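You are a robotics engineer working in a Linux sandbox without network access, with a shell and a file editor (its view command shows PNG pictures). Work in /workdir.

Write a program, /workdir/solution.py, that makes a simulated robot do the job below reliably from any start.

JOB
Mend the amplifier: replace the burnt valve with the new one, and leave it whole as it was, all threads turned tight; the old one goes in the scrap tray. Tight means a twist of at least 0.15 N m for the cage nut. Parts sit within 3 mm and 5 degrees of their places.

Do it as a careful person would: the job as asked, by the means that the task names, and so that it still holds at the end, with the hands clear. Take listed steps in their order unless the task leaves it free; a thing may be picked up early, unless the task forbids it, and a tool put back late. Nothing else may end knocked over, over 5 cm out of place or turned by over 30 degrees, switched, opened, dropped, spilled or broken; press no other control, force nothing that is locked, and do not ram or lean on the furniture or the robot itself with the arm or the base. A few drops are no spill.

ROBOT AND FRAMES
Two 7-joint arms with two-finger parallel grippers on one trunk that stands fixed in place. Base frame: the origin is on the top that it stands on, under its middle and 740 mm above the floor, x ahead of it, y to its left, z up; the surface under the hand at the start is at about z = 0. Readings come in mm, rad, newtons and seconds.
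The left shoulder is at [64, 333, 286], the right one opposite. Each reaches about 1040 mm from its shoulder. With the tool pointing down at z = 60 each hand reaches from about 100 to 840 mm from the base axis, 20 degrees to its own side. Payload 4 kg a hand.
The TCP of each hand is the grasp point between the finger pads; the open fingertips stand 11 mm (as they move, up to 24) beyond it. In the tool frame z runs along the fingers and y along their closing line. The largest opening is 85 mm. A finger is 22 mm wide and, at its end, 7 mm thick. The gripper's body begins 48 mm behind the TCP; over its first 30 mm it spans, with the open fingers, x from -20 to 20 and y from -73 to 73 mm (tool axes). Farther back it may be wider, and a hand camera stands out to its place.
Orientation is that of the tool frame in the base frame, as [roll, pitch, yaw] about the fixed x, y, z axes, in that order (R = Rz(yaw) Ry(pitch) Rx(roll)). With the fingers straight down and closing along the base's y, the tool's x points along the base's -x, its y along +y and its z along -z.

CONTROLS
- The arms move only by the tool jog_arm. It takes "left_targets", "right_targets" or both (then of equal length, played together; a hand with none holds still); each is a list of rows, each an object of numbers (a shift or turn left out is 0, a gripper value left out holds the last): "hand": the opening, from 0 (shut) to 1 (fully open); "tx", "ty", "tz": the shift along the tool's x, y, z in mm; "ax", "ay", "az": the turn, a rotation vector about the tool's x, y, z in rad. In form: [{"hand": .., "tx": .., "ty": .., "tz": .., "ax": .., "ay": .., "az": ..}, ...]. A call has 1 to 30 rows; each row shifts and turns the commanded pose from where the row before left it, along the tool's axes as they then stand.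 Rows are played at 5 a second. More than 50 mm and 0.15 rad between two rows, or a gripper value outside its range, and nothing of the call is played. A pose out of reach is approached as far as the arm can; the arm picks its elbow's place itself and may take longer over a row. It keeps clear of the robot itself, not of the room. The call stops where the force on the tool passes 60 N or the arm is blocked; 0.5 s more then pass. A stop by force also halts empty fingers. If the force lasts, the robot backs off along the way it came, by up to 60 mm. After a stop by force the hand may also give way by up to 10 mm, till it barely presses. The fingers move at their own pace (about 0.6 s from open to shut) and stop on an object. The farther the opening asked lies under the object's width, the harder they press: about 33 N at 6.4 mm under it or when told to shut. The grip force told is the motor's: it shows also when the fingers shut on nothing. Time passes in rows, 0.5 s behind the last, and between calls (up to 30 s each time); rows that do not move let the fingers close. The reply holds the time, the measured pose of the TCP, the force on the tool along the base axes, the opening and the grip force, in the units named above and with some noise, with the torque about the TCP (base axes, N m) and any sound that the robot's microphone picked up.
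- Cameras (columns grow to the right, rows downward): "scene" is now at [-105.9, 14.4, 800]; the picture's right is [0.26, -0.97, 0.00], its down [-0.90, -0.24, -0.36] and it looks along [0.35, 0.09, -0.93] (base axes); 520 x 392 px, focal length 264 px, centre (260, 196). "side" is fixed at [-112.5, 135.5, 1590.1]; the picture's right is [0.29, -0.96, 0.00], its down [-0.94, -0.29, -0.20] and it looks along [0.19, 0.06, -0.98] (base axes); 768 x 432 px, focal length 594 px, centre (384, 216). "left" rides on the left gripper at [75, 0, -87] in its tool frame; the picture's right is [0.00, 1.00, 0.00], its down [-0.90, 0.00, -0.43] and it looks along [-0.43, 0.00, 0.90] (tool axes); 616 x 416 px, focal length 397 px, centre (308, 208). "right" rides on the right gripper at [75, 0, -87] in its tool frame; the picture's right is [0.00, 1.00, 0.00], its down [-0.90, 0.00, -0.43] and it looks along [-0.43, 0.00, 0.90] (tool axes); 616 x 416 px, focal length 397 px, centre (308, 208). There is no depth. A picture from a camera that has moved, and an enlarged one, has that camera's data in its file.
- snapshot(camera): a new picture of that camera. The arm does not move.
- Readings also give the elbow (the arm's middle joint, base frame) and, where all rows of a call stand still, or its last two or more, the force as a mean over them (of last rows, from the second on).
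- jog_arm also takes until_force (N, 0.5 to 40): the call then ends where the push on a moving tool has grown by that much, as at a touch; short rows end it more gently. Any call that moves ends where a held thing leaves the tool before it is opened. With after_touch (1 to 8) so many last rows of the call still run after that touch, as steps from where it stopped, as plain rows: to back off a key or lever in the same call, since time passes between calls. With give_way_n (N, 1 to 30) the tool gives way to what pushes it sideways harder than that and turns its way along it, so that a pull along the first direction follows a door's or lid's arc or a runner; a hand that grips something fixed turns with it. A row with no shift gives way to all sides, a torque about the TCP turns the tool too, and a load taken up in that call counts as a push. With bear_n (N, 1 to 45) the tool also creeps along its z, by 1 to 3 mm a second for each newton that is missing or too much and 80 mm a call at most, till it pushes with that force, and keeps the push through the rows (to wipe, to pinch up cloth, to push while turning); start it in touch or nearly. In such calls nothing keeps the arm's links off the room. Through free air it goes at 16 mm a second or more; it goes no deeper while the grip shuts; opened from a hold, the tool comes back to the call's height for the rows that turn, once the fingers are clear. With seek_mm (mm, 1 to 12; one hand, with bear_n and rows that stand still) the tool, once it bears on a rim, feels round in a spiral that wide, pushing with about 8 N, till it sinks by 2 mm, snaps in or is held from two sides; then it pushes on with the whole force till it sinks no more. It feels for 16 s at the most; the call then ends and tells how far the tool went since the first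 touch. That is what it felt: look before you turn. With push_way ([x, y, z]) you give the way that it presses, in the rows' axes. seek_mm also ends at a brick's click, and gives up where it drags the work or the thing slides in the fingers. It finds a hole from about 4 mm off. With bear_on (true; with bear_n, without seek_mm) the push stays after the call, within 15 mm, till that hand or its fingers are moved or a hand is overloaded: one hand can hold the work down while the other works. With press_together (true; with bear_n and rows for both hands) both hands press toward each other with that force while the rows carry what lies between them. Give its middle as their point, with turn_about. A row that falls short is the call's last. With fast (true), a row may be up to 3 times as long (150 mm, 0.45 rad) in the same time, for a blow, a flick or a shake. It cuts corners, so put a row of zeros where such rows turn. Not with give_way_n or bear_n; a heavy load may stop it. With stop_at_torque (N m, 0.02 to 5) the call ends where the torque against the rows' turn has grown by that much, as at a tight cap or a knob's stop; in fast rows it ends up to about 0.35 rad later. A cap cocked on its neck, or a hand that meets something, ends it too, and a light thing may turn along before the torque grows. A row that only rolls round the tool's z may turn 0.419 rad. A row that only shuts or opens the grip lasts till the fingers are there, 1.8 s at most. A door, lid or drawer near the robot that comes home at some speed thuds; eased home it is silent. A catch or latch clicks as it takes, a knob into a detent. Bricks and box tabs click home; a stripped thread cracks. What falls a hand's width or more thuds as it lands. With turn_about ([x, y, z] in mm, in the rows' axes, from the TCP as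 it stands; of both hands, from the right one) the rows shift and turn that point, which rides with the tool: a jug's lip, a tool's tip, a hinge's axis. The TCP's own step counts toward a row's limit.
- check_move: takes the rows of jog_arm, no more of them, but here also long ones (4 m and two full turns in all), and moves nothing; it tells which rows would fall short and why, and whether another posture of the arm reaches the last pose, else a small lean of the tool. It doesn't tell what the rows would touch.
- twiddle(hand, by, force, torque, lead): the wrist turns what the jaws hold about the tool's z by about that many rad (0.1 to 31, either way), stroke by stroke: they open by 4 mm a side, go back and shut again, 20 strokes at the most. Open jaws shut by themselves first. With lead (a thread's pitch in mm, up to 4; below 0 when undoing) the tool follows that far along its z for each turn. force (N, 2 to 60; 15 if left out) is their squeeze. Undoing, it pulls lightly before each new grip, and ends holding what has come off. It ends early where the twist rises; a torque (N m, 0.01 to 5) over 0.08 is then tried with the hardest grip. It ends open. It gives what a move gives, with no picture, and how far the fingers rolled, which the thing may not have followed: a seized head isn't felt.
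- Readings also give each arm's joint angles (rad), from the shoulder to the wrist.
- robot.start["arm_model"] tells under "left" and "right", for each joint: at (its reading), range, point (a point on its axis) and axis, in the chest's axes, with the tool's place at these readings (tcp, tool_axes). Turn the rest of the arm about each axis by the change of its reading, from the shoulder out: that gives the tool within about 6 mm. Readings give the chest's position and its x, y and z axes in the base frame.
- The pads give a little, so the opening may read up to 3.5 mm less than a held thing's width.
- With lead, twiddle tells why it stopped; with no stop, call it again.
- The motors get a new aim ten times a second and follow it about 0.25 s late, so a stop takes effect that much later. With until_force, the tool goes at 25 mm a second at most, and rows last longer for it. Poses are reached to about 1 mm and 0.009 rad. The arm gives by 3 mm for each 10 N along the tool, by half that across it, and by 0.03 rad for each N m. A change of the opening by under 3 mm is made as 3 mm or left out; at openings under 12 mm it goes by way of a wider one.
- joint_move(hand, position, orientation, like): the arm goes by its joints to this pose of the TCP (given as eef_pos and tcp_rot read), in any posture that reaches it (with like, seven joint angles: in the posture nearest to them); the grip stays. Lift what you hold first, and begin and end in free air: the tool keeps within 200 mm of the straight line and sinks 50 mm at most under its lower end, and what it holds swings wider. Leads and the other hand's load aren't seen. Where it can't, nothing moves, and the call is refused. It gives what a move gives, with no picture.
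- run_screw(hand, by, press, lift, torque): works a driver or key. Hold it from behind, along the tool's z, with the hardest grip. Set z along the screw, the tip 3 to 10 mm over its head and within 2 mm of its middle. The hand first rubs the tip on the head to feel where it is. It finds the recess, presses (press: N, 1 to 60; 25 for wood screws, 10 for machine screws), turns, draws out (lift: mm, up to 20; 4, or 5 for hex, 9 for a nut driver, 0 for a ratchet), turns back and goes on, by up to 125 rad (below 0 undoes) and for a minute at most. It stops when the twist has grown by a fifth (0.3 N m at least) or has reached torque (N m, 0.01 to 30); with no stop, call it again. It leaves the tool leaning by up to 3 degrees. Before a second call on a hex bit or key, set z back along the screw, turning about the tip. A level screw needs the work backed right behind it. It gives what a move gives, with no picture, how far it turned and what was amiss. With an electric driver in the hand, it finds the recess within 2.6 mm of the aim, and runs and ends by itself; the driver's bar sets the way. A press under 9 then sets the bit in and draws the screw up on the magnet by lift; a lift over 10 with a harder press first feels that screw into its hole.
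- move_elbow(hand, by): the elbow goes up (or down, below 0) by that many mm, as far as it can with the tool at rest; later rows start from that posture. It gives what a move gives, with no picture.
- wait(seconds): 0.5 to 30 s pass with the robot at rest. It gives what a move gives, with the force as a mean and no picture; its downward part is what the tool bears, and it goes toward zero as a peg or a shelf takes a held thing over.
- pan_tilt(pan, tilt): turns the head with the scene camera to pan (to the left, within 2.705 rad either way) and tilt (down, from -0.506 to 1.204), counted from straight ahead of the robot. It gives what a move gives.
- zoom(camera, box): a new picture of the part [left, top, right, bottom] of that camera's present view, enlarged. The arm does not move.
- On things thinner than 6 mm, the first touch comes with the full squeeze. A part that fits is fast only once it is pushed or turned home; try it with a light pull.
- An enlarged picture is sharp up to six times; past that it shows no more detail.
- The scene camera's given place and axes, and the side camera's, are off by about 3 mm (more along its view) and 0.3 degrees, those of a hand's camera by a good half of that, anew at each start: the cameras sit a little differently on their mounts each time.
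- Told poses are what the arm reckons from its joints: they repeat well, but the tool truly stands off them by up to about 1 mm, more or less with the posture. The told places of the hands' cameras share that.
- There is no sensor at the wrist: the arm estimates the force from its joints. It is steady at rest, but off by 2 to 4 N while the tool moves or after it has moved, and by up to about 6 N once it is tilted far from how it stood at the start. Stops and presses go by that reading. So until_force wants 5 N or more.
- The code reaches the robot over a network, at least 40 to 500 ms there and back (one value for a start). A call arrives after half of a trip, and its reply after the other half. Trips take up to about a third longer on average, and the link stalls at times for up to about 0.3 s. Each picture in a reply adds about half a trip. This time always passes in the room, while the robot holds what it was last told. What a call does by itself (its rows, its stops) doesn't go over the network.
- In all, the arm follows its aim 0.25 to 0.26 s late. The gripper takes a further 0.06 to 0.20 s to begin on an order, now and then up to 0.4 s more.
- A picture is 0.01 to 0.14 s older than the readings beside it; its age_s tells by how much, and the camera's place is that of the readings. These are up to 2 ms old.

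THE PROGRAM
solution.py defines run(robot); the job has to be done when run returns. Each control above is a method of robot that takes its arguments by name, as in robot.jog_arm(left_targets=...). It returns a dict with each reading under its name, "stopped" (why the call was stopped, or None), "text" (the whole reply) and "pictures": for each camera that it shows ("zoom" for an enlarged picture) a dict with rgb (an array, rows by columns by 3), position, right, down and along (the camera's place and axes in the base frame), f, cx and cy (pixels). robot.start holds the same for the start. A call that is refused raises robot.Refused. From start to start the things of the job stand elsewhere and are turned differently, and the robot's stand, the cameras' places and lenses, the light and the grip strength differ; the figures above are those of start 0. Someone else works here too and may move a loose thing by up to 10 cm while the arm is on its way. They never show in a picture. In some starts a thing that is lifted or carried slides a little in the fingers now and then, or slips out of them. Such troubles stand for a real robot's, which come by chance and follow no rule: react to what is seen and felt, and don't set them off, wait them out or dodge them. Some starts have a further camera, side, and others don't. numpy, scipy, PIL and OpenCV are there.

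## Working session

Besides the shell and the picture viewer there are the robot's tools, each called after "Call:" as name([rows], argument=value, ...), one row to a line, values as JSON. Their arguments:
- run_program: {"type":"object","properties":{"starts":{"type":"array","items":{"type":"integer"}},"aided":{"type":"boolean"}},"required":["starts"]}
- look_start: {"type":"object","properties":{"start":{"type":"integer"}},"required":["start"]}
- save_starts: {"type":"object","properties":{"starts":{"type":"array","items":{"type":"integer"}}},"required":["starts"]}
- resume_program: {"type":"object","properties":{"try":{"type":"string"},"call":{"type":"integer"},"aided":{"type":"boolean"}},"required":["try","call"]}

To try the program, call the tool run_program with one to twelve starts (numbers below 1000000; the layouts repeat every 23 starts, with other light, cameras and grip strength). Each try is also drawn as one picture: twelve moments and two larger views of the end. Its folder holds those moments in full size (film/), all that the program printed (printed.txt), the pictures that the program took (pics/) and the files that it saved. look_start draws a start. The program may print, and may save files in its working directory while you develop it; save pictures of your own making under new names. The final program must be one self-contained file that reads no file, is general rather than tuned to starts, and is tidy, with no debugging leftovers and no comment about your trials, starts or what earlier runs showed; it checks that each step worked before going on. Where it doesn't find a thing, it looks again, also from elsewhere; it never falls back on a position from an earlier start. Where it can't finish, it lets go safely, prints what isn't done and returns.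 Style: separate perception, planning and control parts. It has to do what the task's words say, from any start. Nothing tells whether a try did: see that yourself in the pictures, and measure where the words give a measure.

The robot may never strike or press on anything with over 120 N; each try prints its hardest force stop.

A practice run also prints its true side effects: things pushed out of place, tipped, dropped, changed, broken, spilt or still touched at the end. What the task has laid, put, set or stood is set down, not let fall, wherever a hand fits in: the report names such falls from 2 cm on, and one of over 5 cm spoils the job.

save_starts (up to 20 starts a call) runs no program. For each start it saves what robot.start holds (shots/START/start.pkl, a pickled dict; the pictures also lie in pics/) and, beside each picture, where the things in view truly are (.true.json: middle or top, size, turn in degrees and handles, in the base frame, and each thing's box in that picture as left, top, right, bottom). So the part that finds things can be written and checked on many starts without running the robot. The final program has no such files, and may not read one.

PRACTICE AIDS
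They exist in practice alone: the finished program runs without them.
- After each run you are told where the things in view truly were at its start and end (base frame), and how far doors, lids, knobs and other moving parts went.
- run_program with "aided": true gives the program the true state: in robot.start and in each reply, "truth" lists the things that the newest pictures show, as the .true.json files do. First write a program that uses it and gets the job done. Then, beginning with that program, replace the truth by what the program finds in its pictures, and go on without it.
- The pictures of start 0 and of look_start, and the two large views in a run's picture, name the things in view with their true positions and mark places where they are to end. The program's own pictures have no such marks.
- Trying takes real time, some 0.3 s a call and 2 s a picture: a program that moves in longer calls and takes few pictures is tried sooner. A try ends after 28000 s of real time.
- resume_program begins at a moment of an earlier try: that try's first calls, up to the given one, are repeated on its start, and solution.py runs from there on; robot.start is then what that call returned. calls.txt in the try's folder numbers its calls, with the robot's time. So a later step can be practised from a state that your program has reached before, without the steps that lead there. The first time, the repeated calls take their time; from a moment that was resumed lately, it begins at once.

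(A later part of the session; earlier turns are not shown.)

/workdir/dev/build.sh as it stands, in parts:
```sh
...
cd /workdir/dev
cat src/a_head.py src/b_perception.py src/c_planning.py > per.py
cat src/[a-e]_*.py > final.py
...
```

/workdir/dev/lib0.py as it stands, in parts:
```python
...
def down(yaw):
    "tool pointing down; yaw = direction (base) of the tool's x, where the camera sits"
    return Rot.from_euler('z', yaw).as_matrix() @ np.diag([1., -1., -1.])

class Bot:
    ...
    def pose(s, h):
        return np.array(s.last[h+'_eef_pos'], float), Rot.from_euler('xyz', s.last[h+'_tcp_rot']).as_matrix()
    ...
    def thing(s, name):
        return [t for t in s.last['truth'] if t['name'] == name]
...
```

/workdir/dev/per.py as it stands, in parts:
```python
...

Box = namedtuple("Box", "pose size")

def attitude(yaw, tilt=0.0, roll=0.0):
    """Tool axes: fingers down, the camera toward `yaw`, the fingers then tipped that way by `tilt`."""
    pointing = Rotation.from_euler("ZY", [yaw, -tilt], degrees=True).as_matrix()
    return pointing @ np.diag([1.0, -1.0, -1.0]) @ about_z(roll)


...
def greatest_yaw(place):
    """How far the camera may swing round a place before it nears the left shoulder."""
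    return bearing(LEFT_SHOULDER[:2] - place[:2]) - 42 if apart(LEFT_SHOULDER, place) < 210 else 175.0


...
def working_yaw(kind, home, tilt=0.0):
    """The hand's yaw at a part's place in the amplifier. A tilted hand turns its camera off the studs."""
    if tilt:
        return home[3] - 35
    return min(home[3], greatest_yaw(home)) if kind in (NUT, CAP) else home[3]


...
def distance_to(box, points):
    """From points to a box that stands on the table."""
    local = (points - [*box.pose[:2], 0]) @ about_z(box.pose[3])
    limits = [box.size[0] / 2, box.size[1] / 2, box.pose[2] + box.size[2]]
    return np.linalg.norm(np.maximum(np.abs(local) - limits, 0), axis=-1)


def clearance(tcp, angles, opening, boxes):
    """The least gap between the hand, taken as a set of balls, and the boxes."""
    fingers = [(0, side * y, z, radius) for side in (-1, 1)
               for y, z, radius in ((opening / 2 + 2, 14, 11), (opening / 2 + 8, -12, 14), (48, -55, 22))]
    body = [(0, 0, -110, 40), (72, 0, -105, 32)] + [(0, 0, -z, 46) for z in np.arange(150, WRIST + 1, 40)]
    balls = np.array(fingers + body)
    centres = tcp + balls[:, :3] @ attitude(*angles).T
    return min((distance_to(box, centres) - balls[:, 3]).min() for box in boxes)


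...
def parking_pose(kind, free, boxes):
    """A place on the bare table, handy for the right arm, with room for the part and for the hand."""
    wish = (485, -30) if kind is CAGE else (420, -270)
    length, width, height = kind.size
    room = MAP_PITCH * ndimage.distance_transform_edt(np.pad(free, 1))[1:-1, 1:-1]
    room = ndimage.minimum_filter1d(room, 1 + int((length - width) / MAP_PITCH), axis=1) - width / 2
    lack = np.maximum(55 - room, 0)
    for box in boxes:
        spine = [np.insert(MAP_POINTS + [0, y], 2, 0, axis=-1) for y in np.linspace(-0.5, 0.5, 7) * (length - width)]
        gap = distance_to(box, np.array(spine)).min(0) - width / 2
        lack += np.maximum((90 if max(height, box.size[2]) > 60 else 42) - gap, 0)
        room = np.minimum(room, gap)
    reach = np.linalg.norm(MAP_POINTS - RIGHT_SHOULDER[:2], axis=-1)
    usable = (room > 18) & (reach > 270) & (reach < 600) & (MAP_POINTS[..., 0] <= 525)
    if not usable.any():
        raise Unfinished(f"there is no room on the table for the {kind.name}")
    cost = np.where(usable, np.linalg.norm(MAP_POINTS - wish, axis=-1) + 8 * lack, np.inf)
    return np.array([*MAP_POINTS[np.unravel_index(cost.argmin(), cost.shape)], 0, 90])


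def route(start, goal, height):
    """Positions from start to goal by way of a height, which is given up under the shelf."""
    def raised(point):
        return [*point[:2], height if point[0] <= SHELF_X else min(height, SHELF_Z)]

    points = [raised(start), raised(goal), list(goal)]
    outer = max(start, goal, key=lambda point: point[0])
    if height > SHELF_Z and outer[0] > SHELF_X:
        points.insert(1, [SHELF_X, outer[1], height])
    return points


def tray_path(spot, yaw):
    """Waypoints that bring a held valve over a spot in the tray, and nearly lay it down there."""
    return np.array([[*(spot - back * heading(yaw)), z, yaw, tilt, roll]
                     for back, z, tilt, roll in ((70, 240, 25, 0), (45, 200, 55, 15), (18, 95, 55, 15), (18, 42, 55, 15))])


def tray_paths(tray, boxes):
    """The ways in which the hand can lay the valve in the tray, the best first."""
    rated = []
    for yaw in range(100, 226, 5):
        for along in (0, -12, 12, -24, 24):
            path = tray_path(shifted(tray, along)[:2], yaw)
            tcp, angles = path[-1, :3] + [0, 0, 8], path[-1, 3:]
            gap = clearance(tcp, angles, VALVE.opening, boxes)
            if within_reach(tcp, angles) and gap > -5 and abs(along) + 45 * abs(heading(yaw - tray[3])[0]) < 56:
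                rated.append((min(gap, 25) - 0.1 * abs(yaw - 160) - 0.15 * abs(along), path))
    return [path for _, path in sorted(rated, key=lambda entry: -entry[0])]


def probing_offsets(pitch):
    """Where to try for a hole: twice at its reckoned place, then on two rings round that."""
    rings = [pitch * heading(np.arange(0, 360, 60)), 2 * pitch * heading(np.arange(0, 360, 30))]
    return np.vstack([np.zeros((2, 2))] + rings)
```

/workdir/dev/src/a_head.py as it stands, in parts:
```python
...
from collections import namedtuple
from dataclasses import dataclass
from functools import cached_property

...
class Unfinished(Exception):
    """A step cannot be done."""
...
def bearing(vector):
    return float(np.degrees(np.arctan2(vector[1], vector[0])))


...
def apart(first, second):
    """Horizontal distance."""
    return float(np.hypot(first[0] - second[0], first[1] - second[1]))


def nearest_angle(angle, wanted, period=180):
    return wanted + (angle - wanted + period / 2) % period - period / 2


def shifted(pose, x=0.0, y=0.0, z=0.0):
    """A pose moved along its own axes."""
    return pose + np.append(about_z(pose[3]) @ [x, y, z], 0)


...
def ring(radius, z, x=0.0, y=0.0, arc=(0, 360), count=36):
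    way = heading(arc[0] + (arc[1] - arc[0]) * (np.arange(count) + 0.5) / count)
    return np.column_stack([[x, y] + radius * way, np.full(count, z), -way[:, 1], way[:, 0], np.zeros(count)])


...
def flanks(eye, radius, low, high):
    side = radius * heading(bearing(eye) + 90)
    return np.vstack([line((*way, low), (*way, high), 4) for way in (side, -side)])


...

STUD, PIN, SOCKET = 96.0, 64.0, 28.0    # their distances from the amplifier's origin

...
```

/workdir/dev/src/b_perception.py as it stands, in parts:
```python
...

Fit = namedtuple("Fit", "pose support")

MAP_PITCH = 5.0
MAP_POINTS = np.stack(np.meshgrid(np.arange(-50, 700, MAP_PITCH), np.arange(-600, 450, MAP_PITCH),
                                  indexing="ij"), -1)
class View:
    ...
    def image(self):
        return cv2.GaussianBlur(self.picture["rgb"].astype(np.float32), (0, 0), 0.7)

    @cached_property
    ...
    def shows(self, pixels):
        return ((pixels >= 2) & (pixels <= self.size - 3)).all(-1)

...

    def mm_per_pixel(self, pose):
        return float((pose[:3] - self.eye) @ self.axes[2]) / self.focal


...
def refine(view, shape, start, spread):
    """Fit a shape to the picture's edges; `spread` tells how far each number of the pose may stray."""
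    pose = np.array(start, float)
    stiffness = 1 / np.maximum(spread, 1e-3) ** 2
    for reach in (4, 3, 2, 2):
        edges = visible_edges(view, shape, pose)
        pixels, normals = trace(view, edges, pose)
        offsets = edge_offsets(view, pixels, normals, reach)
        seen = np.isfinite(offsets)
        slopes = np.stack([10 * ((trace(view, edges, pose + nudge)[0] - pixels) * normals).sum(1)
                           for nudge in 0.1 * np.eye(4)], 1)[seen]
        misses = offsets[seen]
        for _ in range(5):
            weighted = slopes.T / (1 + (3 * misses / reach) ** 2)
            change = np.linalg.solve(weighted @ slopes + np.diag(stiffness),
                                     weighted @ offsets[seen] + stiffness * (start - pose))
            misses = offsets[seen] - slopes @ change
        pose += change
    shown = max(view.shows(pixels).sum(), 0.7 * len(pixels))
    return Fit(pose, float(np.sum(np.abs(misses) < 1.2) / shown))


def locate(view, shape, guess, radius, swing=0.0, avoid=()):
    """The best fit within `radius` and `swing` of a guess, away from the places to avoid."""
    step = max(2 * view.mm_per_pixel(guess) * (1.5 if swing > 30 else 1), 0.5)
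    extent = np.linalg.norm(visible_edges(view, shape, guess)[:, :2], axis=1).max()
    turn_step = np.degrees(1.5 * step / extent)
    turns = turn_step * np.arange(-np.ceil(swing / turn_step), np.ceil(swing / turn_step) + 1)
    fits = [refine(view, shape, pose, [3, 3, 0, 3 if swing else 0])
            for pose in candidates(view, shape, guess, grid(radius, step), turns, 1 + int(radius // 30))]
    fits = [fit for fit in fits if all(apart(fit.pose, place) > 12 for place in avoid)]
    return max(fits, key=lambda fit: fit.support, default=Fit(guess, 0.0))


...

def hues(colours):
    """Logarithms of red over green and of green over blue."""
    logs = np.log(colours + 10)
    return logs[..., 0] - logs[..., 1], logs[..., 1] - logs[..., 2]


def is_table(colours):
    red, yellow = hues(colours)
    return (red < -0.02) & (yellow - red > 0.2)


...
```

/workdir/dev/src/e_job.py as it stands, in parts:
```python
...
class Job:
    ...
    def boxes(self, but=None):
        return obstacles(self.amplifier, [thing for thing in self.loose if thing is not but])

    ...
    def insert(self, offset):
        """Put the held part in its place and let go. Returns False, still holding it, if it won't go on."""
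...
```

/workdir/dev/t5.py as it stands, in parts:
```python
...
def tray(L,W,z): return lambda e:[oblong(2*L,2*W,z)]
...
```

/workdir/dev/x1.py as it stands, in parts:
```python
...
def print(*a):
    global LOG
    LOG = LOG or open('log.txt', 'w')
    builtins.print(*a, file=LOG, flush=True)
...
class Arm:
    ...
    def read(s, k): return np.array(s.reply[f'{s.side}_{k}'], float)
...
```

View /tmp/m.png

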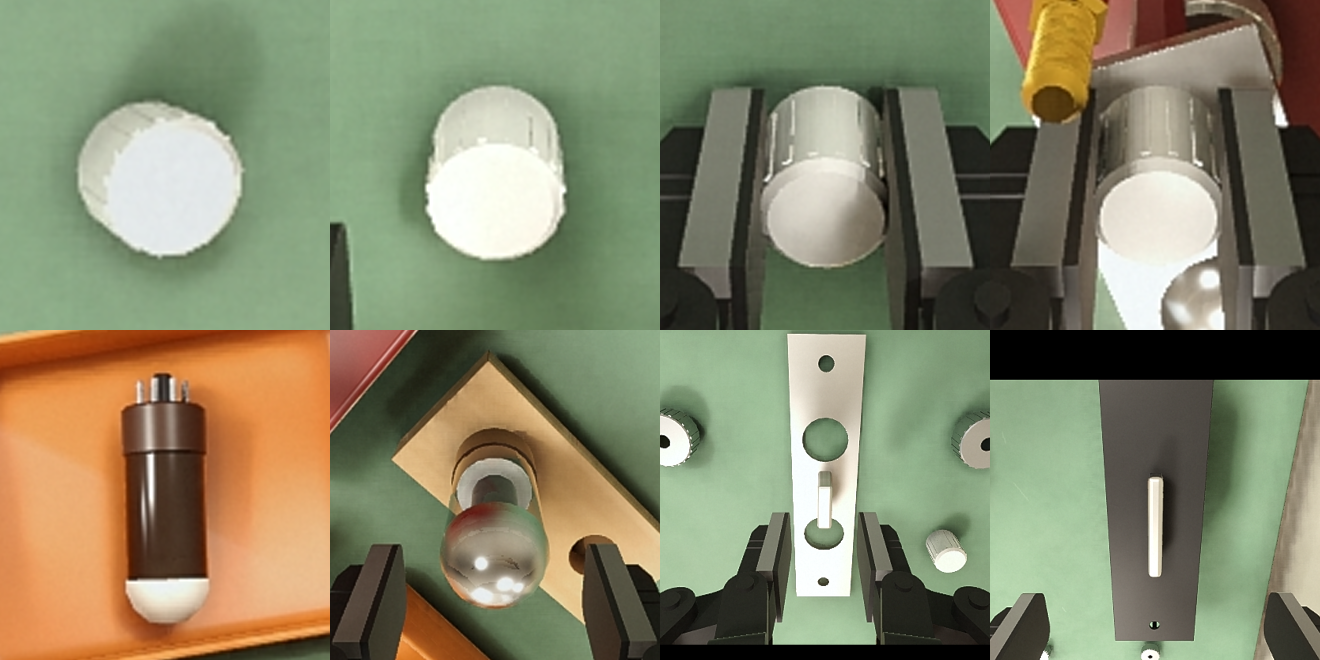

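```bash
cd /workdir/dev; mkdir -p old; cp -r src old/src_027; python3 - <<'E'
p='src/a_head.py'; s=open(p).read()
a=s.index("STUD, PIN, SOCKET =")
s=s[:a]+'''def turned_shape(sections, bores, middle, lean):
    """A part made of cylinders (radius, low, high), leaning toward x about its point at height `middle`."""
    turn = Rotation.from_euler("y", lean, degrees=True).as_matrix()
    rest = {0: middle, 90: max(sections)[0], 180: sections[-1][2] - middle}[lean]
    shift = [0, 0, rest] - turn @ [0, 0, middle]
    rims = [ring(radius, z, count=int(2.5 * radius)) for radius, *ends in sections for z in ends]
    rims += [ring(radius, z, count=16) for radius, z in bores]

    def shape(eye):
        eye = (eye - shift) @ turn
        edges = np.vstack(rims + [flanks(eye, *section) for section in sections])
        rays = edges[:, None, :3] + np.arange(1, 40, 1.5)[:, None] * eye / np.linalg.norm(eye)
        off_axis, z = np.hypot(rays[..., 0], rays[..., 1]), rays[..., 2]
        hidden = [(off_axis < radius - 0.1) & (z > low) & (z < high) for radius, low, high in sections]
        edges = edges[~np.any(hidden, axis=(0, 2))]
        return [np.hstack([edges[:, :3] @ turn.T + shift, edges[:, 3:] @ turn.T])]

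    return shape


STUD, PIN, SOCKET = 96.0, 64.0, 28.0    # their distances from the amplifier's origin


@dataclass(frozen=True, eq=False)
class Kind:
    name: str
    shape: object
    size: tuple
    support: float          # share of its edges that a picture has to confirm
    grip: float = 0.0       # height of the TCP over its foot when it is held
    width: float = 0.0      # opening of the fingers shut on it
    opening: float = 0.0    # opening with which it is approached and left
    home: float = 0.0       # height of its foot when it is in place
    entered: float = 0.0    # its foot comes below this only if it has found its stud, pin or socket
    rim: float = 0.0        # height of its foot when it has missed them

    @property
    def round(self):
        return self.size[0] == self.size[1]


NUT = Kind("cage nut", nut_shape, (25, 25, 15), 0.6, 27, 23.8, 48, 176, 185.5, 188)
CAGE = Kind("cage", cage_shape, (226, 68, 145), 0.5, 150, 8.8, 40, 55, 59, 70)
CAP = Kind("clamp cap", cap_shape, (17, 17, 18), 0.7, 27, 16, 35, 146, 152, 157)
CLAMP = Kind("clamp", clamp_shape, (152, 34, 22), 0.5, 30, 6.8, 28, 143, 146.5, 157)
VALVE = Kind("valve", valve_shape, (31, 31, 90), 0.65, 73, 29, 46, 57, 68, 70.3)
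STAND = Kind("valve stand", stand_shape, (120, 54, 22), 0.5)
TRAY = Kind("scrap tray", tray_shape, (160, 120, 35), 0.4)
AMPLIFIER = Kind("amplifier", closed_amplifier_shape, (260, 184, 200), 0.45)

VALVE_MIDDLE = 55.0
IN_STAND = 10.0     # height of the new valve's foot in its stand

# The shapes of the round parts by their lean: 0 upright, 90 lying with the top toward x, 180 upside down.
POSTURES = {
    NUT: {lean: turned_shape([(7, 0, 4), (12.1, 4, 15)], [(3.15, 0), (3.15, 15)], 9.5, lean)
          for lean in (0, 90, 180)},
    CAP: {lean: turned_shape([(8.5, 0, 17.5)], [(2.6, 0)], 9, lean) for lean in (0, 90, 180)},
    VALVE: {0: valve_shape, 90: turned_shape([(15.4, 12, 32), (14.6, 32, 76)], [], VALVE_MIDDLE, 90)},
}


@dataclass(eq=False)
class Thing:
    kind: Kind
    pose: np.ndarray = None
    lean: int = 0
    offset: float = None        # its place along the amplifier's row of studs
    spot: np.ndarray = None     # its place on the table while the amplifier is open

    @property
    def shape(self):
        return POSTURES[self.kind][self.lean] if self.lean else self.kind.shape
'''
s=s.replace("from dataclasses import dataclass\n","from dataclasses import dataclass, replace\n")
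open(p,'w').write(s)

p='src/b_perception.py'; s=open(p).read()
s=s.replace('Fit = namedtuple("Fit", "pose support")\n','''# Support is the share of a shape's edge samples that the picture confirms, and merit their number less the rest's.
Fit = namedtuple("Fit", "pose support merit")

TABLE_GREEN = np.array([112, 142, 105])''')
s=s.replace('''        return cv2.GaussianBlur(self.picture["rgb"].astype(np.float32), (0, 0), 0.7)
''','''        """The picture, smoothed, with its exposure and colour cast evened out by the table's green."""
        image = cv2.GaussianBlur(self.picture["rgb"].astype(np.float32), (0, 0), 0.7)
        table = image[is_table(image)]
        return image * np.float32(TABLE_GREEN / np.percentile(table, 70, axis=0)) if len(table) > 5000 else image
''')
s=s.replace('''    def mm_per_pixel(self''','''    def meets(self, pixel, z):
        """The point at height z that is seen at a pixel."""
        ray = np.append((pixel - self.centre) / self.focal, 1) @ self.axes
        return self.eye + ray * (z - self.eye[2]) / ray[2]

    def mm_per_pixel(self''')
s=s.replace('''    shown = max(view.shows(pixels).sum(), 0.7 * len(pixels))
    return Fit(pose, float(np.sum(np.abs(misses) < 1.2) / shown))''','''    shown, confirmed = max(view.shows(pixels).sum(), 0.7 * len(pixels)), np.sum(np.abs(misses) < 1.2)
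    return Fit(pose, confirmed / shown, 2 * confirmed - shown)''')
s=s.replace('''def locate(view, shape, guess, radius, swing=0.0, avoid=()):
    """The best fit within `radius` and `swing` of a guess, away from the places to avoid."""''','''def locate(view, shape, guess, radius, swing=0.0):
    """The best fit within `radius` and `swing` of a guess."""''')
s=s.replace('''    fits = [fit for fit in fits if all(apart(fit.pose, place) > 12 for place in avoid)]
    return max(fits, key=lambda fit: fit.support, default=Fit(guess, 0.0))''','''    return max(fits, key=lambda fit: fit.support)''')
s=s.replace('''def hues(colours):''','''def recognise(view, kind, guess, radius):
    """The best fit of a part that may have fallen over, and its lean."""
    if not kind.round:
        return locate(view, kind.shape, guess, radius, 90), 0
    options = []
    for lean, shape in POSTURES[kind].items():
        foot = guess[2] if kind is not VALVE else 0 if lean else IN_STAND
        options += [(locate(view, shape, np.array([*guess[:2], foot, yaw]), radius, 90 * (lean == 90)), lean)
                    for yaw in ((0, 180) if lean == 90 else (0,))]
    return max(options, key=lambda option: option[0].merit)


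def small_things(view, size):
    """The pixels at which something about `size` pixels across stands out, the plainest first."""
    image = np.uint8(np.minimum(view.image, 255))
    contrast = cv2.GaussianBlur(view.image - cv2.medianBlur(image, 1 + 2 * int(1.5 * size)), (0, 0), size / 4)
    contrast = np.linalg.norm(contrast, axis=-1)
    peaks = np.argwhere((contrast == ndimage.maximum_filter(contrast, int(size))) & (contrast > 18))
    return sorted(peaks[:, ::-1], key=lambda pixel: -contrast[pixel[1], pixel[0]])


def hues(colours):''')
open(p,'w').write(s)
E
cat > src/c_planning.py <<'E'
# ======================================================================================================
# Planning
# ======================================================================================================

RIGHT_SHOULDER = np.array([64.0, -333.0, 286.0])
LEFT_SHOULDER = np.array([64.0, 333.0, 286.0])
WRIST = 310.0               # from the TCP back to the wrist joint
FINGERTIP = 24.0            # how far the nearly shut fingers reach beyond the TCP
CRUISE = 250.0              # at this height the fingertips pass over everything
SHELF_X, SHELF_Z = 340.0, 315.0     # farther out than this, the TCP stays that low: a shelf hangs there
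STROKE = 3.2                # rad that the hand turns a nut with one grip
LEAST_TILT, GREATEST_TILT = -35, 55     # beyond these, the camera or the wrist would touch the table

Box = namedtuple("Box", "pose size")

# A way to pick a thing up. Set down with the hand at `tilt_after`, the thing has the lean `lean_after`.
Grasp = namedtuple("Grasp", "yaw tilt width tilt_after lean_after merit")

SURROUNDINGS = [Box(np.zeros(4), (110, 110, 800)),                              # the trunk
                Box(RIGHT_SHOULDER[[0, 1, 2, 2]] * [1, 1, 0, 0], (85, 85, 340)),   # the right arm's foot
                Box(np.array([725.0, 0, 0, 0]), (200, 2000, 800))]              # the wall


def attitude(yaw, tilt=0.0, roll=0.0):
    """Tool axes: fingers down, the camera toward `yaw`, the fingers then tipped that way by `tilt`."""
    cos, sin = heading(tilt)
    return about_z(yaw) @ [[cos, 0, sin], [0, -1, 0], [sin, 0, -cos]] @ about_z(roll)


def within_reach(tcp, angles):
    wrist = tcp - WRIST * attitude(*angles)[:, 2]
    return 249 < np.linalg.norm(wrist - RIGHT_SHOULDER) < 700


def greatest_yaw(place):
    """How far the camera may swing round a place before it nears the left shoulder."""
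    return bearing(LEFT_SHOULDER[:2] - place[:2]) - 42 if apart(LEFT_SHOULDER, place) < 210 else 175.0


def stroke_range(place):
    return greatest_yaw(place) - np.degrees(STROKE), greatest_yaw(place)


def home_pose(amplifier, kind, offset):
    return shifted(amplifier, offset, z=kind.home)


def working_yaw(kind, home, tilt=0.0):
    """The hand's yaw at a part's place in the amplifier. A tilted hand turns its camera off the studs."""
    if tilt:
        return home[3] - 35
    return min(home[3], greatest_yaw(home)) if kind in (NUT, CAP) else home[3]


def amplifier_boxes(amplifier, closed):
    """The deck, the transformers, the studs, and the cage or what stands under it."""
    inside = [(226, 68, 176), (69, 9, 200)] if closed else [(152, 34, 165)]
    return ([Box(shifted(amplifier, y=-43), (260, 184, 55)), Box(shifted(amplifier, y=-97), (228, 66, 122))]
            + [Box(shifted(amplifier, offset), (6, 6, 191)) for offset in (-STUD, STUD)]
            + [Box(amplifier, size) for size in inside])


def boxes_of(thing):
    length, width, height = thing.kind.size
    if thing.kind is TRAY:
        return ([Box(shifted(thing.pose, x=side * (length / 2 - 2)), (4, width, height)) for side in (-1, 1)]
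                + [Box(shifted(thing.pose, y=side * (width / 2 - 2)), (length, 4, height)) for side in (-1, 1)])
    return [Box(thing.pose, thing.kind.size)]


def top_of(box):
    return box.pose[2] + box.size[2]


def distance_to(box, points):
    """From points to a box that stands on the table."""
    local = (points - [*box.pose[:2], 0]) @ about_z(box.pose[3])
    limits = [box.size[0] / 2, box.size[1] / 2, top_of(box)]
    return np.linalg.norm(np.maximum(np.abs(local) - limits, 0), axis=-1)


def level_gap(box, places, kind):
    """The level gap between a box and a part at these places, its length lying along y."""
    length, width, _ = kind.size
    spine = [np.insert(places + [0, y], 2, 0, axis=-1) for y in np.linspace(-0.5, 0.5, 7) * (length - width)]
    return distance_to(box, np.array(spine)).min(0) - width / 2


def resting_places(view, pixel, boxes):
    """Where a small thing seen at a pixel may lie: on the table, or on top of a broad box."""
    places = []
    for z in {0} | {top_of(box) for box in boxes if min(box.size[:2]) > 30}:
        place = view.meets(pixel, z + 10) * [1, 1, 0]
        below = max([0] + [top_of(box) for box in boxes if distance_to(box, place) == 0])
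        if below == z:
            places.append(np.array([*place[:2], z, 0]))
    return places


def clearance(tcp, angles, opening, boxes):
    """The least gap between the hand, taken as a set of balls, and the boxes."""
    fingers = [(x, side * (opening / 2 + y), z, radius) for side in (-1, 1) for x in (-6, 6)
               for y, z, radius in ((3, 19, 5), (4, 6, 6), (7, -12, 10))]
    knuckles = [(0, y, -58, 22) for y in (-48, 0, 48)]
    body = [(0, 0, -110, 40), (72, 0, -105, 32)] + [(0, 0, -z, 46) for z in np.arange(150, WRIST + 1, 40)]
    balls = np.array(fingers + knuckles + body)
    centres = tcp + balls[:, :3] @ attitude(*angles).T
    return min((distance_to(box, centres) - balls[:, 3]).min() for box in boxes)


def grasp_point(thing, yaw, tilt):
    """The TCP's place. On a low thing, the fingertips' lower corner stays just off the ground."""
    if not thing.lean and (not tilt or thing.kind is VALVE):
        return thing.pose[:3] + [0, 0, thing.kind.grip]
    sine = heading(tilt)[1]
    tip = thing.pose[:3] + [*6 * sine * heading(yaw), 1.5 + 11 * abs(sine)]
    return tip - FINGERTIP * attitude(yaw, tilt)[:, 2]


def grasp_opening(thing, width):
    return width + 12 if thing.lean or thing.pose[2] > 20 else thing.kind.opening


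def grasp_choices(thing):
    """Yaws and tilts of the hand, each with the thing's lean along that yaw (None if held by its ends)."""
    kind, yaw = thing.kind, thing.pose[3]
    tilts = (0, 20, 35, GREATEST_TILT, -20, LEAST_TILT)
    if not kind.round:
        return [(yaw + turn, 0, 0) for turn in (0, 180)]
    if thing.lean == 90:
        ways = [(180, 90), (0, -90)] + [(90, None), (270, None)] * (kind is not VALVE)
        return [(yaw + turn, tilt, lean) for turn, lean in ways for tilt in tilts]
    if kind is VALVE:
        return [(yaw, tilt, 0) for yaw in range(0, 166, 15) for tilt in (0, -6, -12, -18, -24)]
    return [(yaw, tilt, thing.lean * (1 if tilt > 0 else -1)) for yaw in range(0, 360, 15) for tilt in tilts]


def grasps(thing, boxes):
    """The ways to pick a loose thing up, the best first: clear of its neighbours, and setting it upright."""
    kind, found = thing.kind, []
    middle_yaw = bearing(thing.pose[:2] - RIGHT_SHOULDER[:2]) + 90
    for yaw, tilt, lean in grasp_choices(thing):
        yaw, width = nearest_angle(yaw, middle_yaw, 360), kind.size[2] if lean is None else kind.width
        tcp = grasp_point(thing, yaw, tilt)
        gap = clearance(tcp, (yaw, tilt), grasp_opening(thing, width), boxes)
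        if gap < -2 or abs(yaw - middle_yaw) > 160 or not within_reach(tcp, (yaw, tilt)):
            continue
        afterwards = [(0, 90)] if lean is None else [(tilt - lean + after, abs(after))
                                                      for after in (0, 90, -90, 180, -180)]
        tilt_after, lean_after = next((tilt_after, lean_after) for tilt_after, lean_after in afterwards
                                      if LEAST_TILT <= tilt_after <= GREATEST_TILT
                                      and (kind is not VALVE or lean_after or tilt_after <= 0))
        merit = min(gap, 12) - 0.03 * abs(yaw - 90) - 0.1 * abs(tilt_after) - 8 * bool(tilt) - lean_after / 5
        found.append(Grasp(yaw, tilt, width, tilt_after, lean_after, merit))
    return sorted(found, key=lambda grasp: -grasp.merit)


def placings(thing, grasp, boxes):
    """Yaws at which the hand can set a thing down at its spot for a better grasp, each with the thing then."""
    lean = grasp.tilt_after - grasp.tilt
    rated = []
    for yaw in range(0, 181, 15):
        turn = nearest_angle(thing.pose[3] - grasp.yaw, 0, 360) if thing.lean == 90 else 180 * (lean < 0)
        after = replace(thing, pose=np.array([*thing.spot[:3], yaw + turn]), lean=grasp.lean_after)
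        tcp, angles = grasp_point(after, yaw, grasp.tilt_after), (yaw, grasp.tilt_after)
        gap, sequels = clearance(tcp, angles, grasp.width + 12, boxes), grasps(after, boxes)
        if gap > 0 and sequels and within_reach(tcp, angles):
            rated.append((min(gap, 20) + sequels[0].merit - 0.03 * abs(yaw - 90), yaw, after))
    return [entry[1:] for entry in sorted(rated, key=lambda entry: -entry[0])]


def parking_pose(kind, free, boxes):
    """A place on the bare table, handy for the right arm, with room for the part and for the hand."""
    wish = {CAGE: (485, -30), CLAMP: (400, -330)}.get(kind, (430, -220))
    length, width, height = kind.size
    room = MAP_PITCH * ndimage.distance_transform_edt(np.pad(free, 1))[1:-1, 1:-1]
    room = ndimage.minimum_filter1d(room, 1 + int((length - width) / MAP_PITCH), axis=1) - width / 2
    lack = np.maximum(55 - room, 0)
    for box in boxes:
        gap = level_gap(box, MAP_POINTS, kind)
        lack += np.maximum((90 if max(height, box.size[2]) > 60 else 42) - gap, 0)
        room = np.minimum(room, gap)
    reach = np.linalg.norm(MAP_POINTS - RIGHT_SHOULDER[:2], axis=-1)
    usable = (room > 18) & (reach > 270) & (reach < 600) & (MAP_POINTS[..., 0] <= 525)
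    if not usable.any():
        raise Unfinished(f"there is no room on the table for the {kind.name}")
    cost = np.where(usable, np.linalg.norm(MAP_POINTS - wish, axis=-1) + 8 * lack, np.inf)
    return np.array([*MAP_POINTS[np.unravel_index(cost.argmin(), cost.shape)], 0, 90])


def route(start, goal, height):
    """Positions from start to goal by way of a height, which is given up under the shelf."""
    def raised(point):
        return [*point[:2], height if point[0] <= SHELF_X else min(height, SHELF_Z)]

    points = [raised(start), raised(goal), list(goal)]
    outer = max(start, goal, key=lambda point: point[0])
    if height > SHELF_Z and outer[0] > SHELF_X:
        points.insert(1, [SHELF_X, outer[1], height])
    return points


def low_route(start, goal, kind, hang, boxes):
    """Positions from start to goal on which a part, its foot `hang` under the TCP, just clears the boxes."""
    places = np.linspace(start[:2], goal[:2], 2 + int(apart(start, goal) / 18))
    foot = np.full(len(places), 40.0)
    for box in boxes:
        under_part = level_gap(box, places, kind) < (30 if kind.round else 45)
        under_hand = distance_to(box, np.insert(places, 2, 0, axis=1)) < 130
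        foot = np.max([foot, under_part * (top_of(box) + 14), under_hand * (top_of(box) - hang - 25)], axis=0)
    heights = ndimage.maximum_filter1d(foot + hang, 3)
    return np.column_stack([places, np.where(places[:, 0] > SHELF_X, np.minimum(heights, SHELF_Z), heights)])


def search_stations(place):
    """Poses of the hand from which to look for a thing, the nearest to its last known place first."""
    x, y = np.clip(place[:2], [150, -400], [500, 230])
    x = max(x, 280) if y < -200 else x
    stations = [(280, -380), (470, -330), (190, -150), (470, -110), (190, 50), (450, 110), (200, 250)]
    return ([[x, y + 25, 290, 90], [min(x + 25, 480), y, 290, 20]]
            + [[*station, 300, 90] for station in sorted(stations, key=lambda station: apart(station, place))]
            + [[x, y, 290, min(170, greatest_yaw(np.array([x, y])))]])


def tray_path(spot, yaw):
    """Waypoints that bring a held valve over a spot in the tray, and nearly lay it down there."""
    stages = ((70, 240, 25, 0), (45, 200, 55, 15), (18, 95, 55, 15), (18, 42, 55, 15))
    return np.array([[*(spot - back * heading(yaw)), z, yaw, tilt, roll] for back, z, tilt, roll in stages])


def tray_paths(tray, boxes):
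    """The ways in which the hand can lay the valve in the tray, the best first."""
    rated = []
    for yaw in range(100, 226, 5):
        for along in (0, -12, 12, -24, 24):
            path = tray_path(shifted(tray, along)[:2], yaw)
            tcp, angles = path[-1, :3] + [0, 0, 8], path[-1, 3:]
            gap = clearance(tcp, angles, VALVE.opening, boxes)
            if within_reach(tcp, angles) and gap > -5 and abs(along) + 45 * abs(heading(yaw - tray[3])[0]) < 56:
                rated.append((min(gap, 25) - 0.1 * abs(yaw - 160) - 0.15 * abs(along), path))
    return [path for _, path in sorted(rated, key=lambda entry: -entry[0])]


def probing_offsets(pitch):
    """Where to try for a hole: twice at its reckoned place, then on two rings round that."""
    rings = [pitch * heading(np.arange(0, 360, 60)), 2 * pitch * heading(np.arange(0, 360, 30))]
    return np.vstack([np.zeros((2, 2))] + rings)


E
python3 - <<'E'
import numpy as np
from scipy.spatial.transform import Rotation
def heading(d): a=np.radians(d); return np.stack([np.cos(a),np.sin(a)],-1)
def about_z(d): c,s=heading(d); return np.array([[c,-s,0],[s,c,0],[0,0,1]])
def A(yaw,tilt,roll): return Rotation.from_euler("ZY", [yaw, -tilt], degrees=True).as_matrix() @ np.diag([1.0, -1.0, -1.0]) @ about_z(roll)
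def B(yaw,tilt,roll):
    cos, sin = heading(tilt)
    return about_z(yaw) @ [[cos, 0, sin], [0, -1, 0], [sin, 0, -cos]] @ about_z(roll)
print(abs(A(33,21,15)-B(33,21,15)).max())
E
grep -h -A1 "CALL withdraw" ../runs/027_*/log.txt | grep -o "q=.*" | head -12
```

```text
2.220446049250313e-16
q=[ 0.7 -0.   0.1  1.8  0.   1.4  0.9]  
q=[-1.6 -0.  -2.1  1.8 -0.   1.4  1. ]  
q=[ 0.7 -0.   0.1  1.8  0.   1.4  0.9]  
q=[-1.3 -0.  -1.9  1.8 -0.   1.4  1. ]  
q=[ 0.4 -0.  -0.2  1.8 -0.   1.4  0.9]  
q=[-0.  -0.  -0.6  1.8  0.   1.4  0.9]  
q=[ 0.4 -0.  -0.2  1.8 -0.   1.4  0.9]  
q=[-0.6  0.4 -1.8  1.8  0.4  1.5  0.4]  
q=[ 0.5 -0.  -0.1  1.8  0.   1.4  0.9]  
q=[ 0.3 -0.  -0.3  1.8 -0.   1.4  0.9]  
q=[ 0.4 -0.  -0.3  1.8  0.   1.4  0.9]  
q=[ 0.5 -0.  -0.1  1.8 -0.   1.4  0.9]  
```

```bash
cd /workdir && ls dev/src && wc -l dev/src/* && cat build.sh dev/build.sh 2>/dev/null; cat dev/src/a_head.py
```

```text
a_head.py
b_perception.py
c_planning.py
d_arm.py
e_job.py
z_dev.py
  223 dev/src/a_head.py
  256 dev/src/b_perception.py
  249 dev/src/c_planning.py
  168 dev/src/d_arm.py
  514 dev/src/e_job.py
   71 dev/src/z_dev.py
 1481 total
#!/bin/sh
cd /workdir/dev
cat src/a_head.py src/b_perception.py src/c_planning.py > per.py
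cat src/[a-e]_*.py > final.py
if [ "$1" = final ]; then cp final.py ../solution.py; else cat final.py src/z_dev.py > ../solution.py; fi
python3 -m pyflakes final.py 2>/dev/null; python3 -c "import ast;ast.parse(open('/workdir/solution.py').read())"; wc -l final.py
"""Replace the burnt valve of the amplifier with the new one.

The right arm takes off the cage nuts, the cage, the clamp caps and the clamp, lays the burnt valve in the
scrap tray, plugs in the new one and puts everything back. Lengths are in mm and angles in degrees. A pose
is (x, y, z, yaw) in the base frame, z being the height of the thing's foot.
"""
from collections import namedtuple
from dataclasses import dataclass, replace
from functools import cached_property

import cv2
import numpy as np
from scipy import ndimage
from scipy.optimize import least_squares
from scipy.spatial.transform import Rotation


class Unfinished(Exception):
    """A step cannot be done."""


class Dropped(Exception):
    """The held part has left the fingers."""


# ======================================================================================================
# Geometry of the parts
# ======================================================================================================

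def heading(degrees):
    angle = np.radians(degrees)
    return np.stack([np.cos(angle), np.sin(angle)], -1)


def bearing(vector):
    return float(np.degrees(np.arctan2(vector[1], vector[0])))


def about_z(degrees):
    cos, sin = heading(degrees)
    return np.array([[cos, -sin, 0], [sin, cos, 0], [0, 0, 1]])


def apart(first, second):
    """Horizontal distance."""
    return float(np.hypot(first[0] - second[0], first[1] - second[1]))


def nearest_angle(angle, wanted, period=180):
    return wanted + (angle - wanted + period / 2) % period - period / 2


def shifted(pose, x=0.0, y=0.0, z=0.0):
    """A pose moved along its own axes."""
    return pose + np.append(about_z(pose[3]) @ [x, y, z], 0)


# An edge is an array of samples, each a point and a tangent in the part's own frame. A shape is a function
# that gives the edges which a camera at `eye` (in that frame) sees.

def ring(radius, z, x=0.0, y=0.0, arc=(0, 360), count=36):
    way = heading(arc[0] + (arc[1] - arc[0]) * (np.arange(count) + 0.5) / count)
    return np.column_stack([[x, y] + radius * way, np.full(count, z), -way[:, 1], way[:, 0], np.zeros(count)])


def line(start, end, count):
    run = np.subtract(end, start)
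    share = (np.arange(count)[:, None] + 0.5) / count
    return np.hstack([start + share * run, np.tile(run / np.linalg.norm(run), (count, 1))])


def oblong(length, width, z, x=0.0, y=0.0, counts=(16, 10)):
    corners = [(x + a * length / 2, y + b * width / 2, z) for a, b in ((-1, -1), (1, -1), (1, 1), (-1, 1))]
    return np.vstack([line(corners[i], corners[(i + 1) % 4], counts[i % 2]) for i in range(4)])


def facing_arc(eye, radius, z, width, far=False):
    middle = bearing(eye) + 180 * far
    return ring(radius, z, arc=(middle - width / 2, middle + width / 2), count=20)


def flanks(eye, radius, low, high):
    side = radius * heading(bearing(eye) + 90)
    return np.vstack([line((*way, low), (*way, high), 4) for way in (side, -side)])


def dome(eye, radius, z):
    """The skyline of a half ball whose centre is at height z."""
    sight = eye - [0, 0, z]
    distance = np.linalg.norm(sight)
    across = np.append(heading(bearing(eye) + 90), 0)
    axes = np.array([across, np.cross(sight / distance, across), sight / distance])
    arc = ring(radius * np.sqrt(1 - (radius / distance) ** 2), radius ** 2 / distance, arc=(0, 180), count=20)
    return np.hstack([arc[:, :3] @ axes + [0, 0, z], arc[:, 3:] @ axes])


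def bore_shape(_eye):
    return [ring(3.15, 15)]


def nut_shape(eye):
    return bore_shape(eye) + [ring(12.05, 15)]


def cap_shape(eye):
    return [facing_arc(eye, 8.4, 0, 150), facing_arc(eye, 8.65, 16.6, 150, far=True), flanks(eye, 8.8, 2, 15)]


def clamp_shape(_eye):
    holes = ((3.5, 64), (3.5, -64), (11.4, 28), (11.4, -28))
    return [oblong(151.6, 34, 3, counts=(16, 6))] + [ring(radius, 3, x, count=12) for radius, x in holes]


def cage_shape(_eye):
    return [oblong(225.4, 67.6, 121, counts=(20, 8)), oblong(69, 8.8, 143.7, counts=(12, 6))]


def valve_shape(eye):
    return [facing_arc(eye, 15.45, 12, 130), facing_arc(eye, 12.95, 35.8, 170), dome(eye, 14.6, 75.5)]


def socket_shape(_eye):
    return [ring(18.05, 12), ring(3.8, 12, count=16)]


def stand_shape(_eye):
    return [oblong(119.6, 54, 22)]


def tray_shape(_eye):
    return [oblong(159, 118, 35)]


def chassis_shape(_eye):
    """The origin lies between the sockets, x runs along the row of studs and y toward the front."""
    deck = oblong(258.2, 177.4, 55, 0, -44.7, counts=(14, 10))
    capacitors = [ring(9.2, 104, x, -100.7, count=20) for x in (-18, 18)]
    transformers = [oblong(65.3, 29.2, 120.5, x, -96.9, counts=(8, 4)) for x in (-80, 80)]
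    return [deck] + capacitors + transformers


def closed_cage_shape(eye):
    cage = [edge + [0, 0, 55, 0, 0, 0] for edge in cage_shape(eye)]
    return cage + [ring(12, 191, x, count=20) for x in (-STUD, STUD)]


def closed_amplifier_shape(eye):
    return chassis_shape(eye)[1:] + closed_cage_shape(eye)


def turned_shape(sections, bores, middle, lean):
    """A part made of cylinders (radius, low, high), leaning toward x about its point at height `middle`."""
    turn = Rotation.from_euler("y", lean, degrees=True).as_matrix()
    rest = {0: middle, 90: max(sections)[0], 180: sections[-1][2] - middle}[lean]
    shift = [0, 0, rest] - turn @ [0, 0, middle]
    rims = [ring(radius, z, count=int(2.5 * radius)) for radius, *ends in sections for z in ends]
    rims += [ring(radius, z, count=16) for radius, z in bores]

    def shape(eye):
        eye = (eye - shift) @ turn
        edges = np.vstack(rims + [flanks(eye, *section) for section in sections])
        rays = edges[:, None, :3] + np.arange(1, 40, 1.5)[:, None] * eye / np.linalg.norm(eye)
        off_axis, z = np.hypot(rays[..., 0], rays[..., 1]), rays[..., 2]
        hidden = [(off_axis < radius - 0.1) & (z > low) & (z < high) for radius, low, high in sections]
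        edges = edges[~np.any(hidden, axis=(0, 2))]
        return [np.hstack([edges[:, :3] @ turn.T + shift, edges[:, 3:] @ turn.T])]

    return shape


STUD, PIN, SOCKET = 96.0, 64.0, 28.0    # their distances from the amplifier's origin


@dataclass(frozen=True, eq=False)
class Kind:
    name: str
    shape: object
    size: tuple
    support: float          # share of its edges that a picture has to confirm
    grip: float = 0.0       # height of the TCP over its foot when it is held
    width: float = 0.0      # opening of the fingers shut on it
    opening: float = 0.0    # opening with which it is approached and left
    home: float = 0.0       # height of its foot when it is in place
    entered: float = 0.0    # its foot comes below this only if it has found its stud, pin or socket
    rim: float = 0.0        # height of its foot when it has missed them

    @property
    def round(self):
        return self.size[0] == self.size[1]


NUT = Kind("cage nut", nut_shape, (25, 25, 15), 0.6, 27, 23.8, 48, 176, 185.5, 188)
CAGE = Kind("cage", cage_shape, (226, 68, 145), 0.5, 150, 8.8, 40, 55, 59, 70)
CAP = Kind("clamp cap", cap_shape, (17, 17, 18), 0.7, 27, 16, 35, 146, 152, 157)
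CLAMP = Kind("clamp", clamp_shape, (152, 34, 22), 0.5, 30, 6.8, 28, 143, 146.5, 157)
VALVE = Kind("valve", valve_shape, (31, 31, 90), 0.65, 73, 29, 46, 57, 68, 70.3)
STAND = Kind("valve stand", stand_shape, (120, 54, 22), 0.5)
TRAY = Kind("scrap tray", tray_shape, (160, 120, 35), 0.4)
AMPLIFIER = Kind("amplifier", closed_amplifier_shape, (260, 184, 200), 0.45)

VALVE_MIDDLE = 55.0
IN_STAND = 10.0     # height of the new valve's foot in its stand

# The shapes of the round parts by their lean: 0 upright, 90 lying with the top toward x, 180 upside down.
POSTURES = {
    NUT: {lean: turned_shape([(7, 0, 4), (12.1, 4, 15)], [(3.15, 0), (3.15, 15)], 9.5, lean)
          for lean in (0, 90, 180)},
    CAP: {lean: turned_shape([(8.5, 0, 17.5)], [(2.6, 0)], 9, lean) for lean in (0, 90, 180)},
    VALVE: {0: valve_shape, 90: turned_shape([(15.4, 12, 32), (14.6, 32, 76)], [], VALVE_MIDDLE, 90)},
}


@dataclass(eq=False)
class Thing:
    kind: Kind
    pose: np.ndarray = None
    lean: int = 0
    offset: float = None        # its place along the amplifier's row of studs
    spot: np.ndarray = None     # its place on the table while the amplifier is open

    @property
    def shape(self):
        return POSTURES[self.kind][self.lean] if self.lean else self.kind.shape
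```

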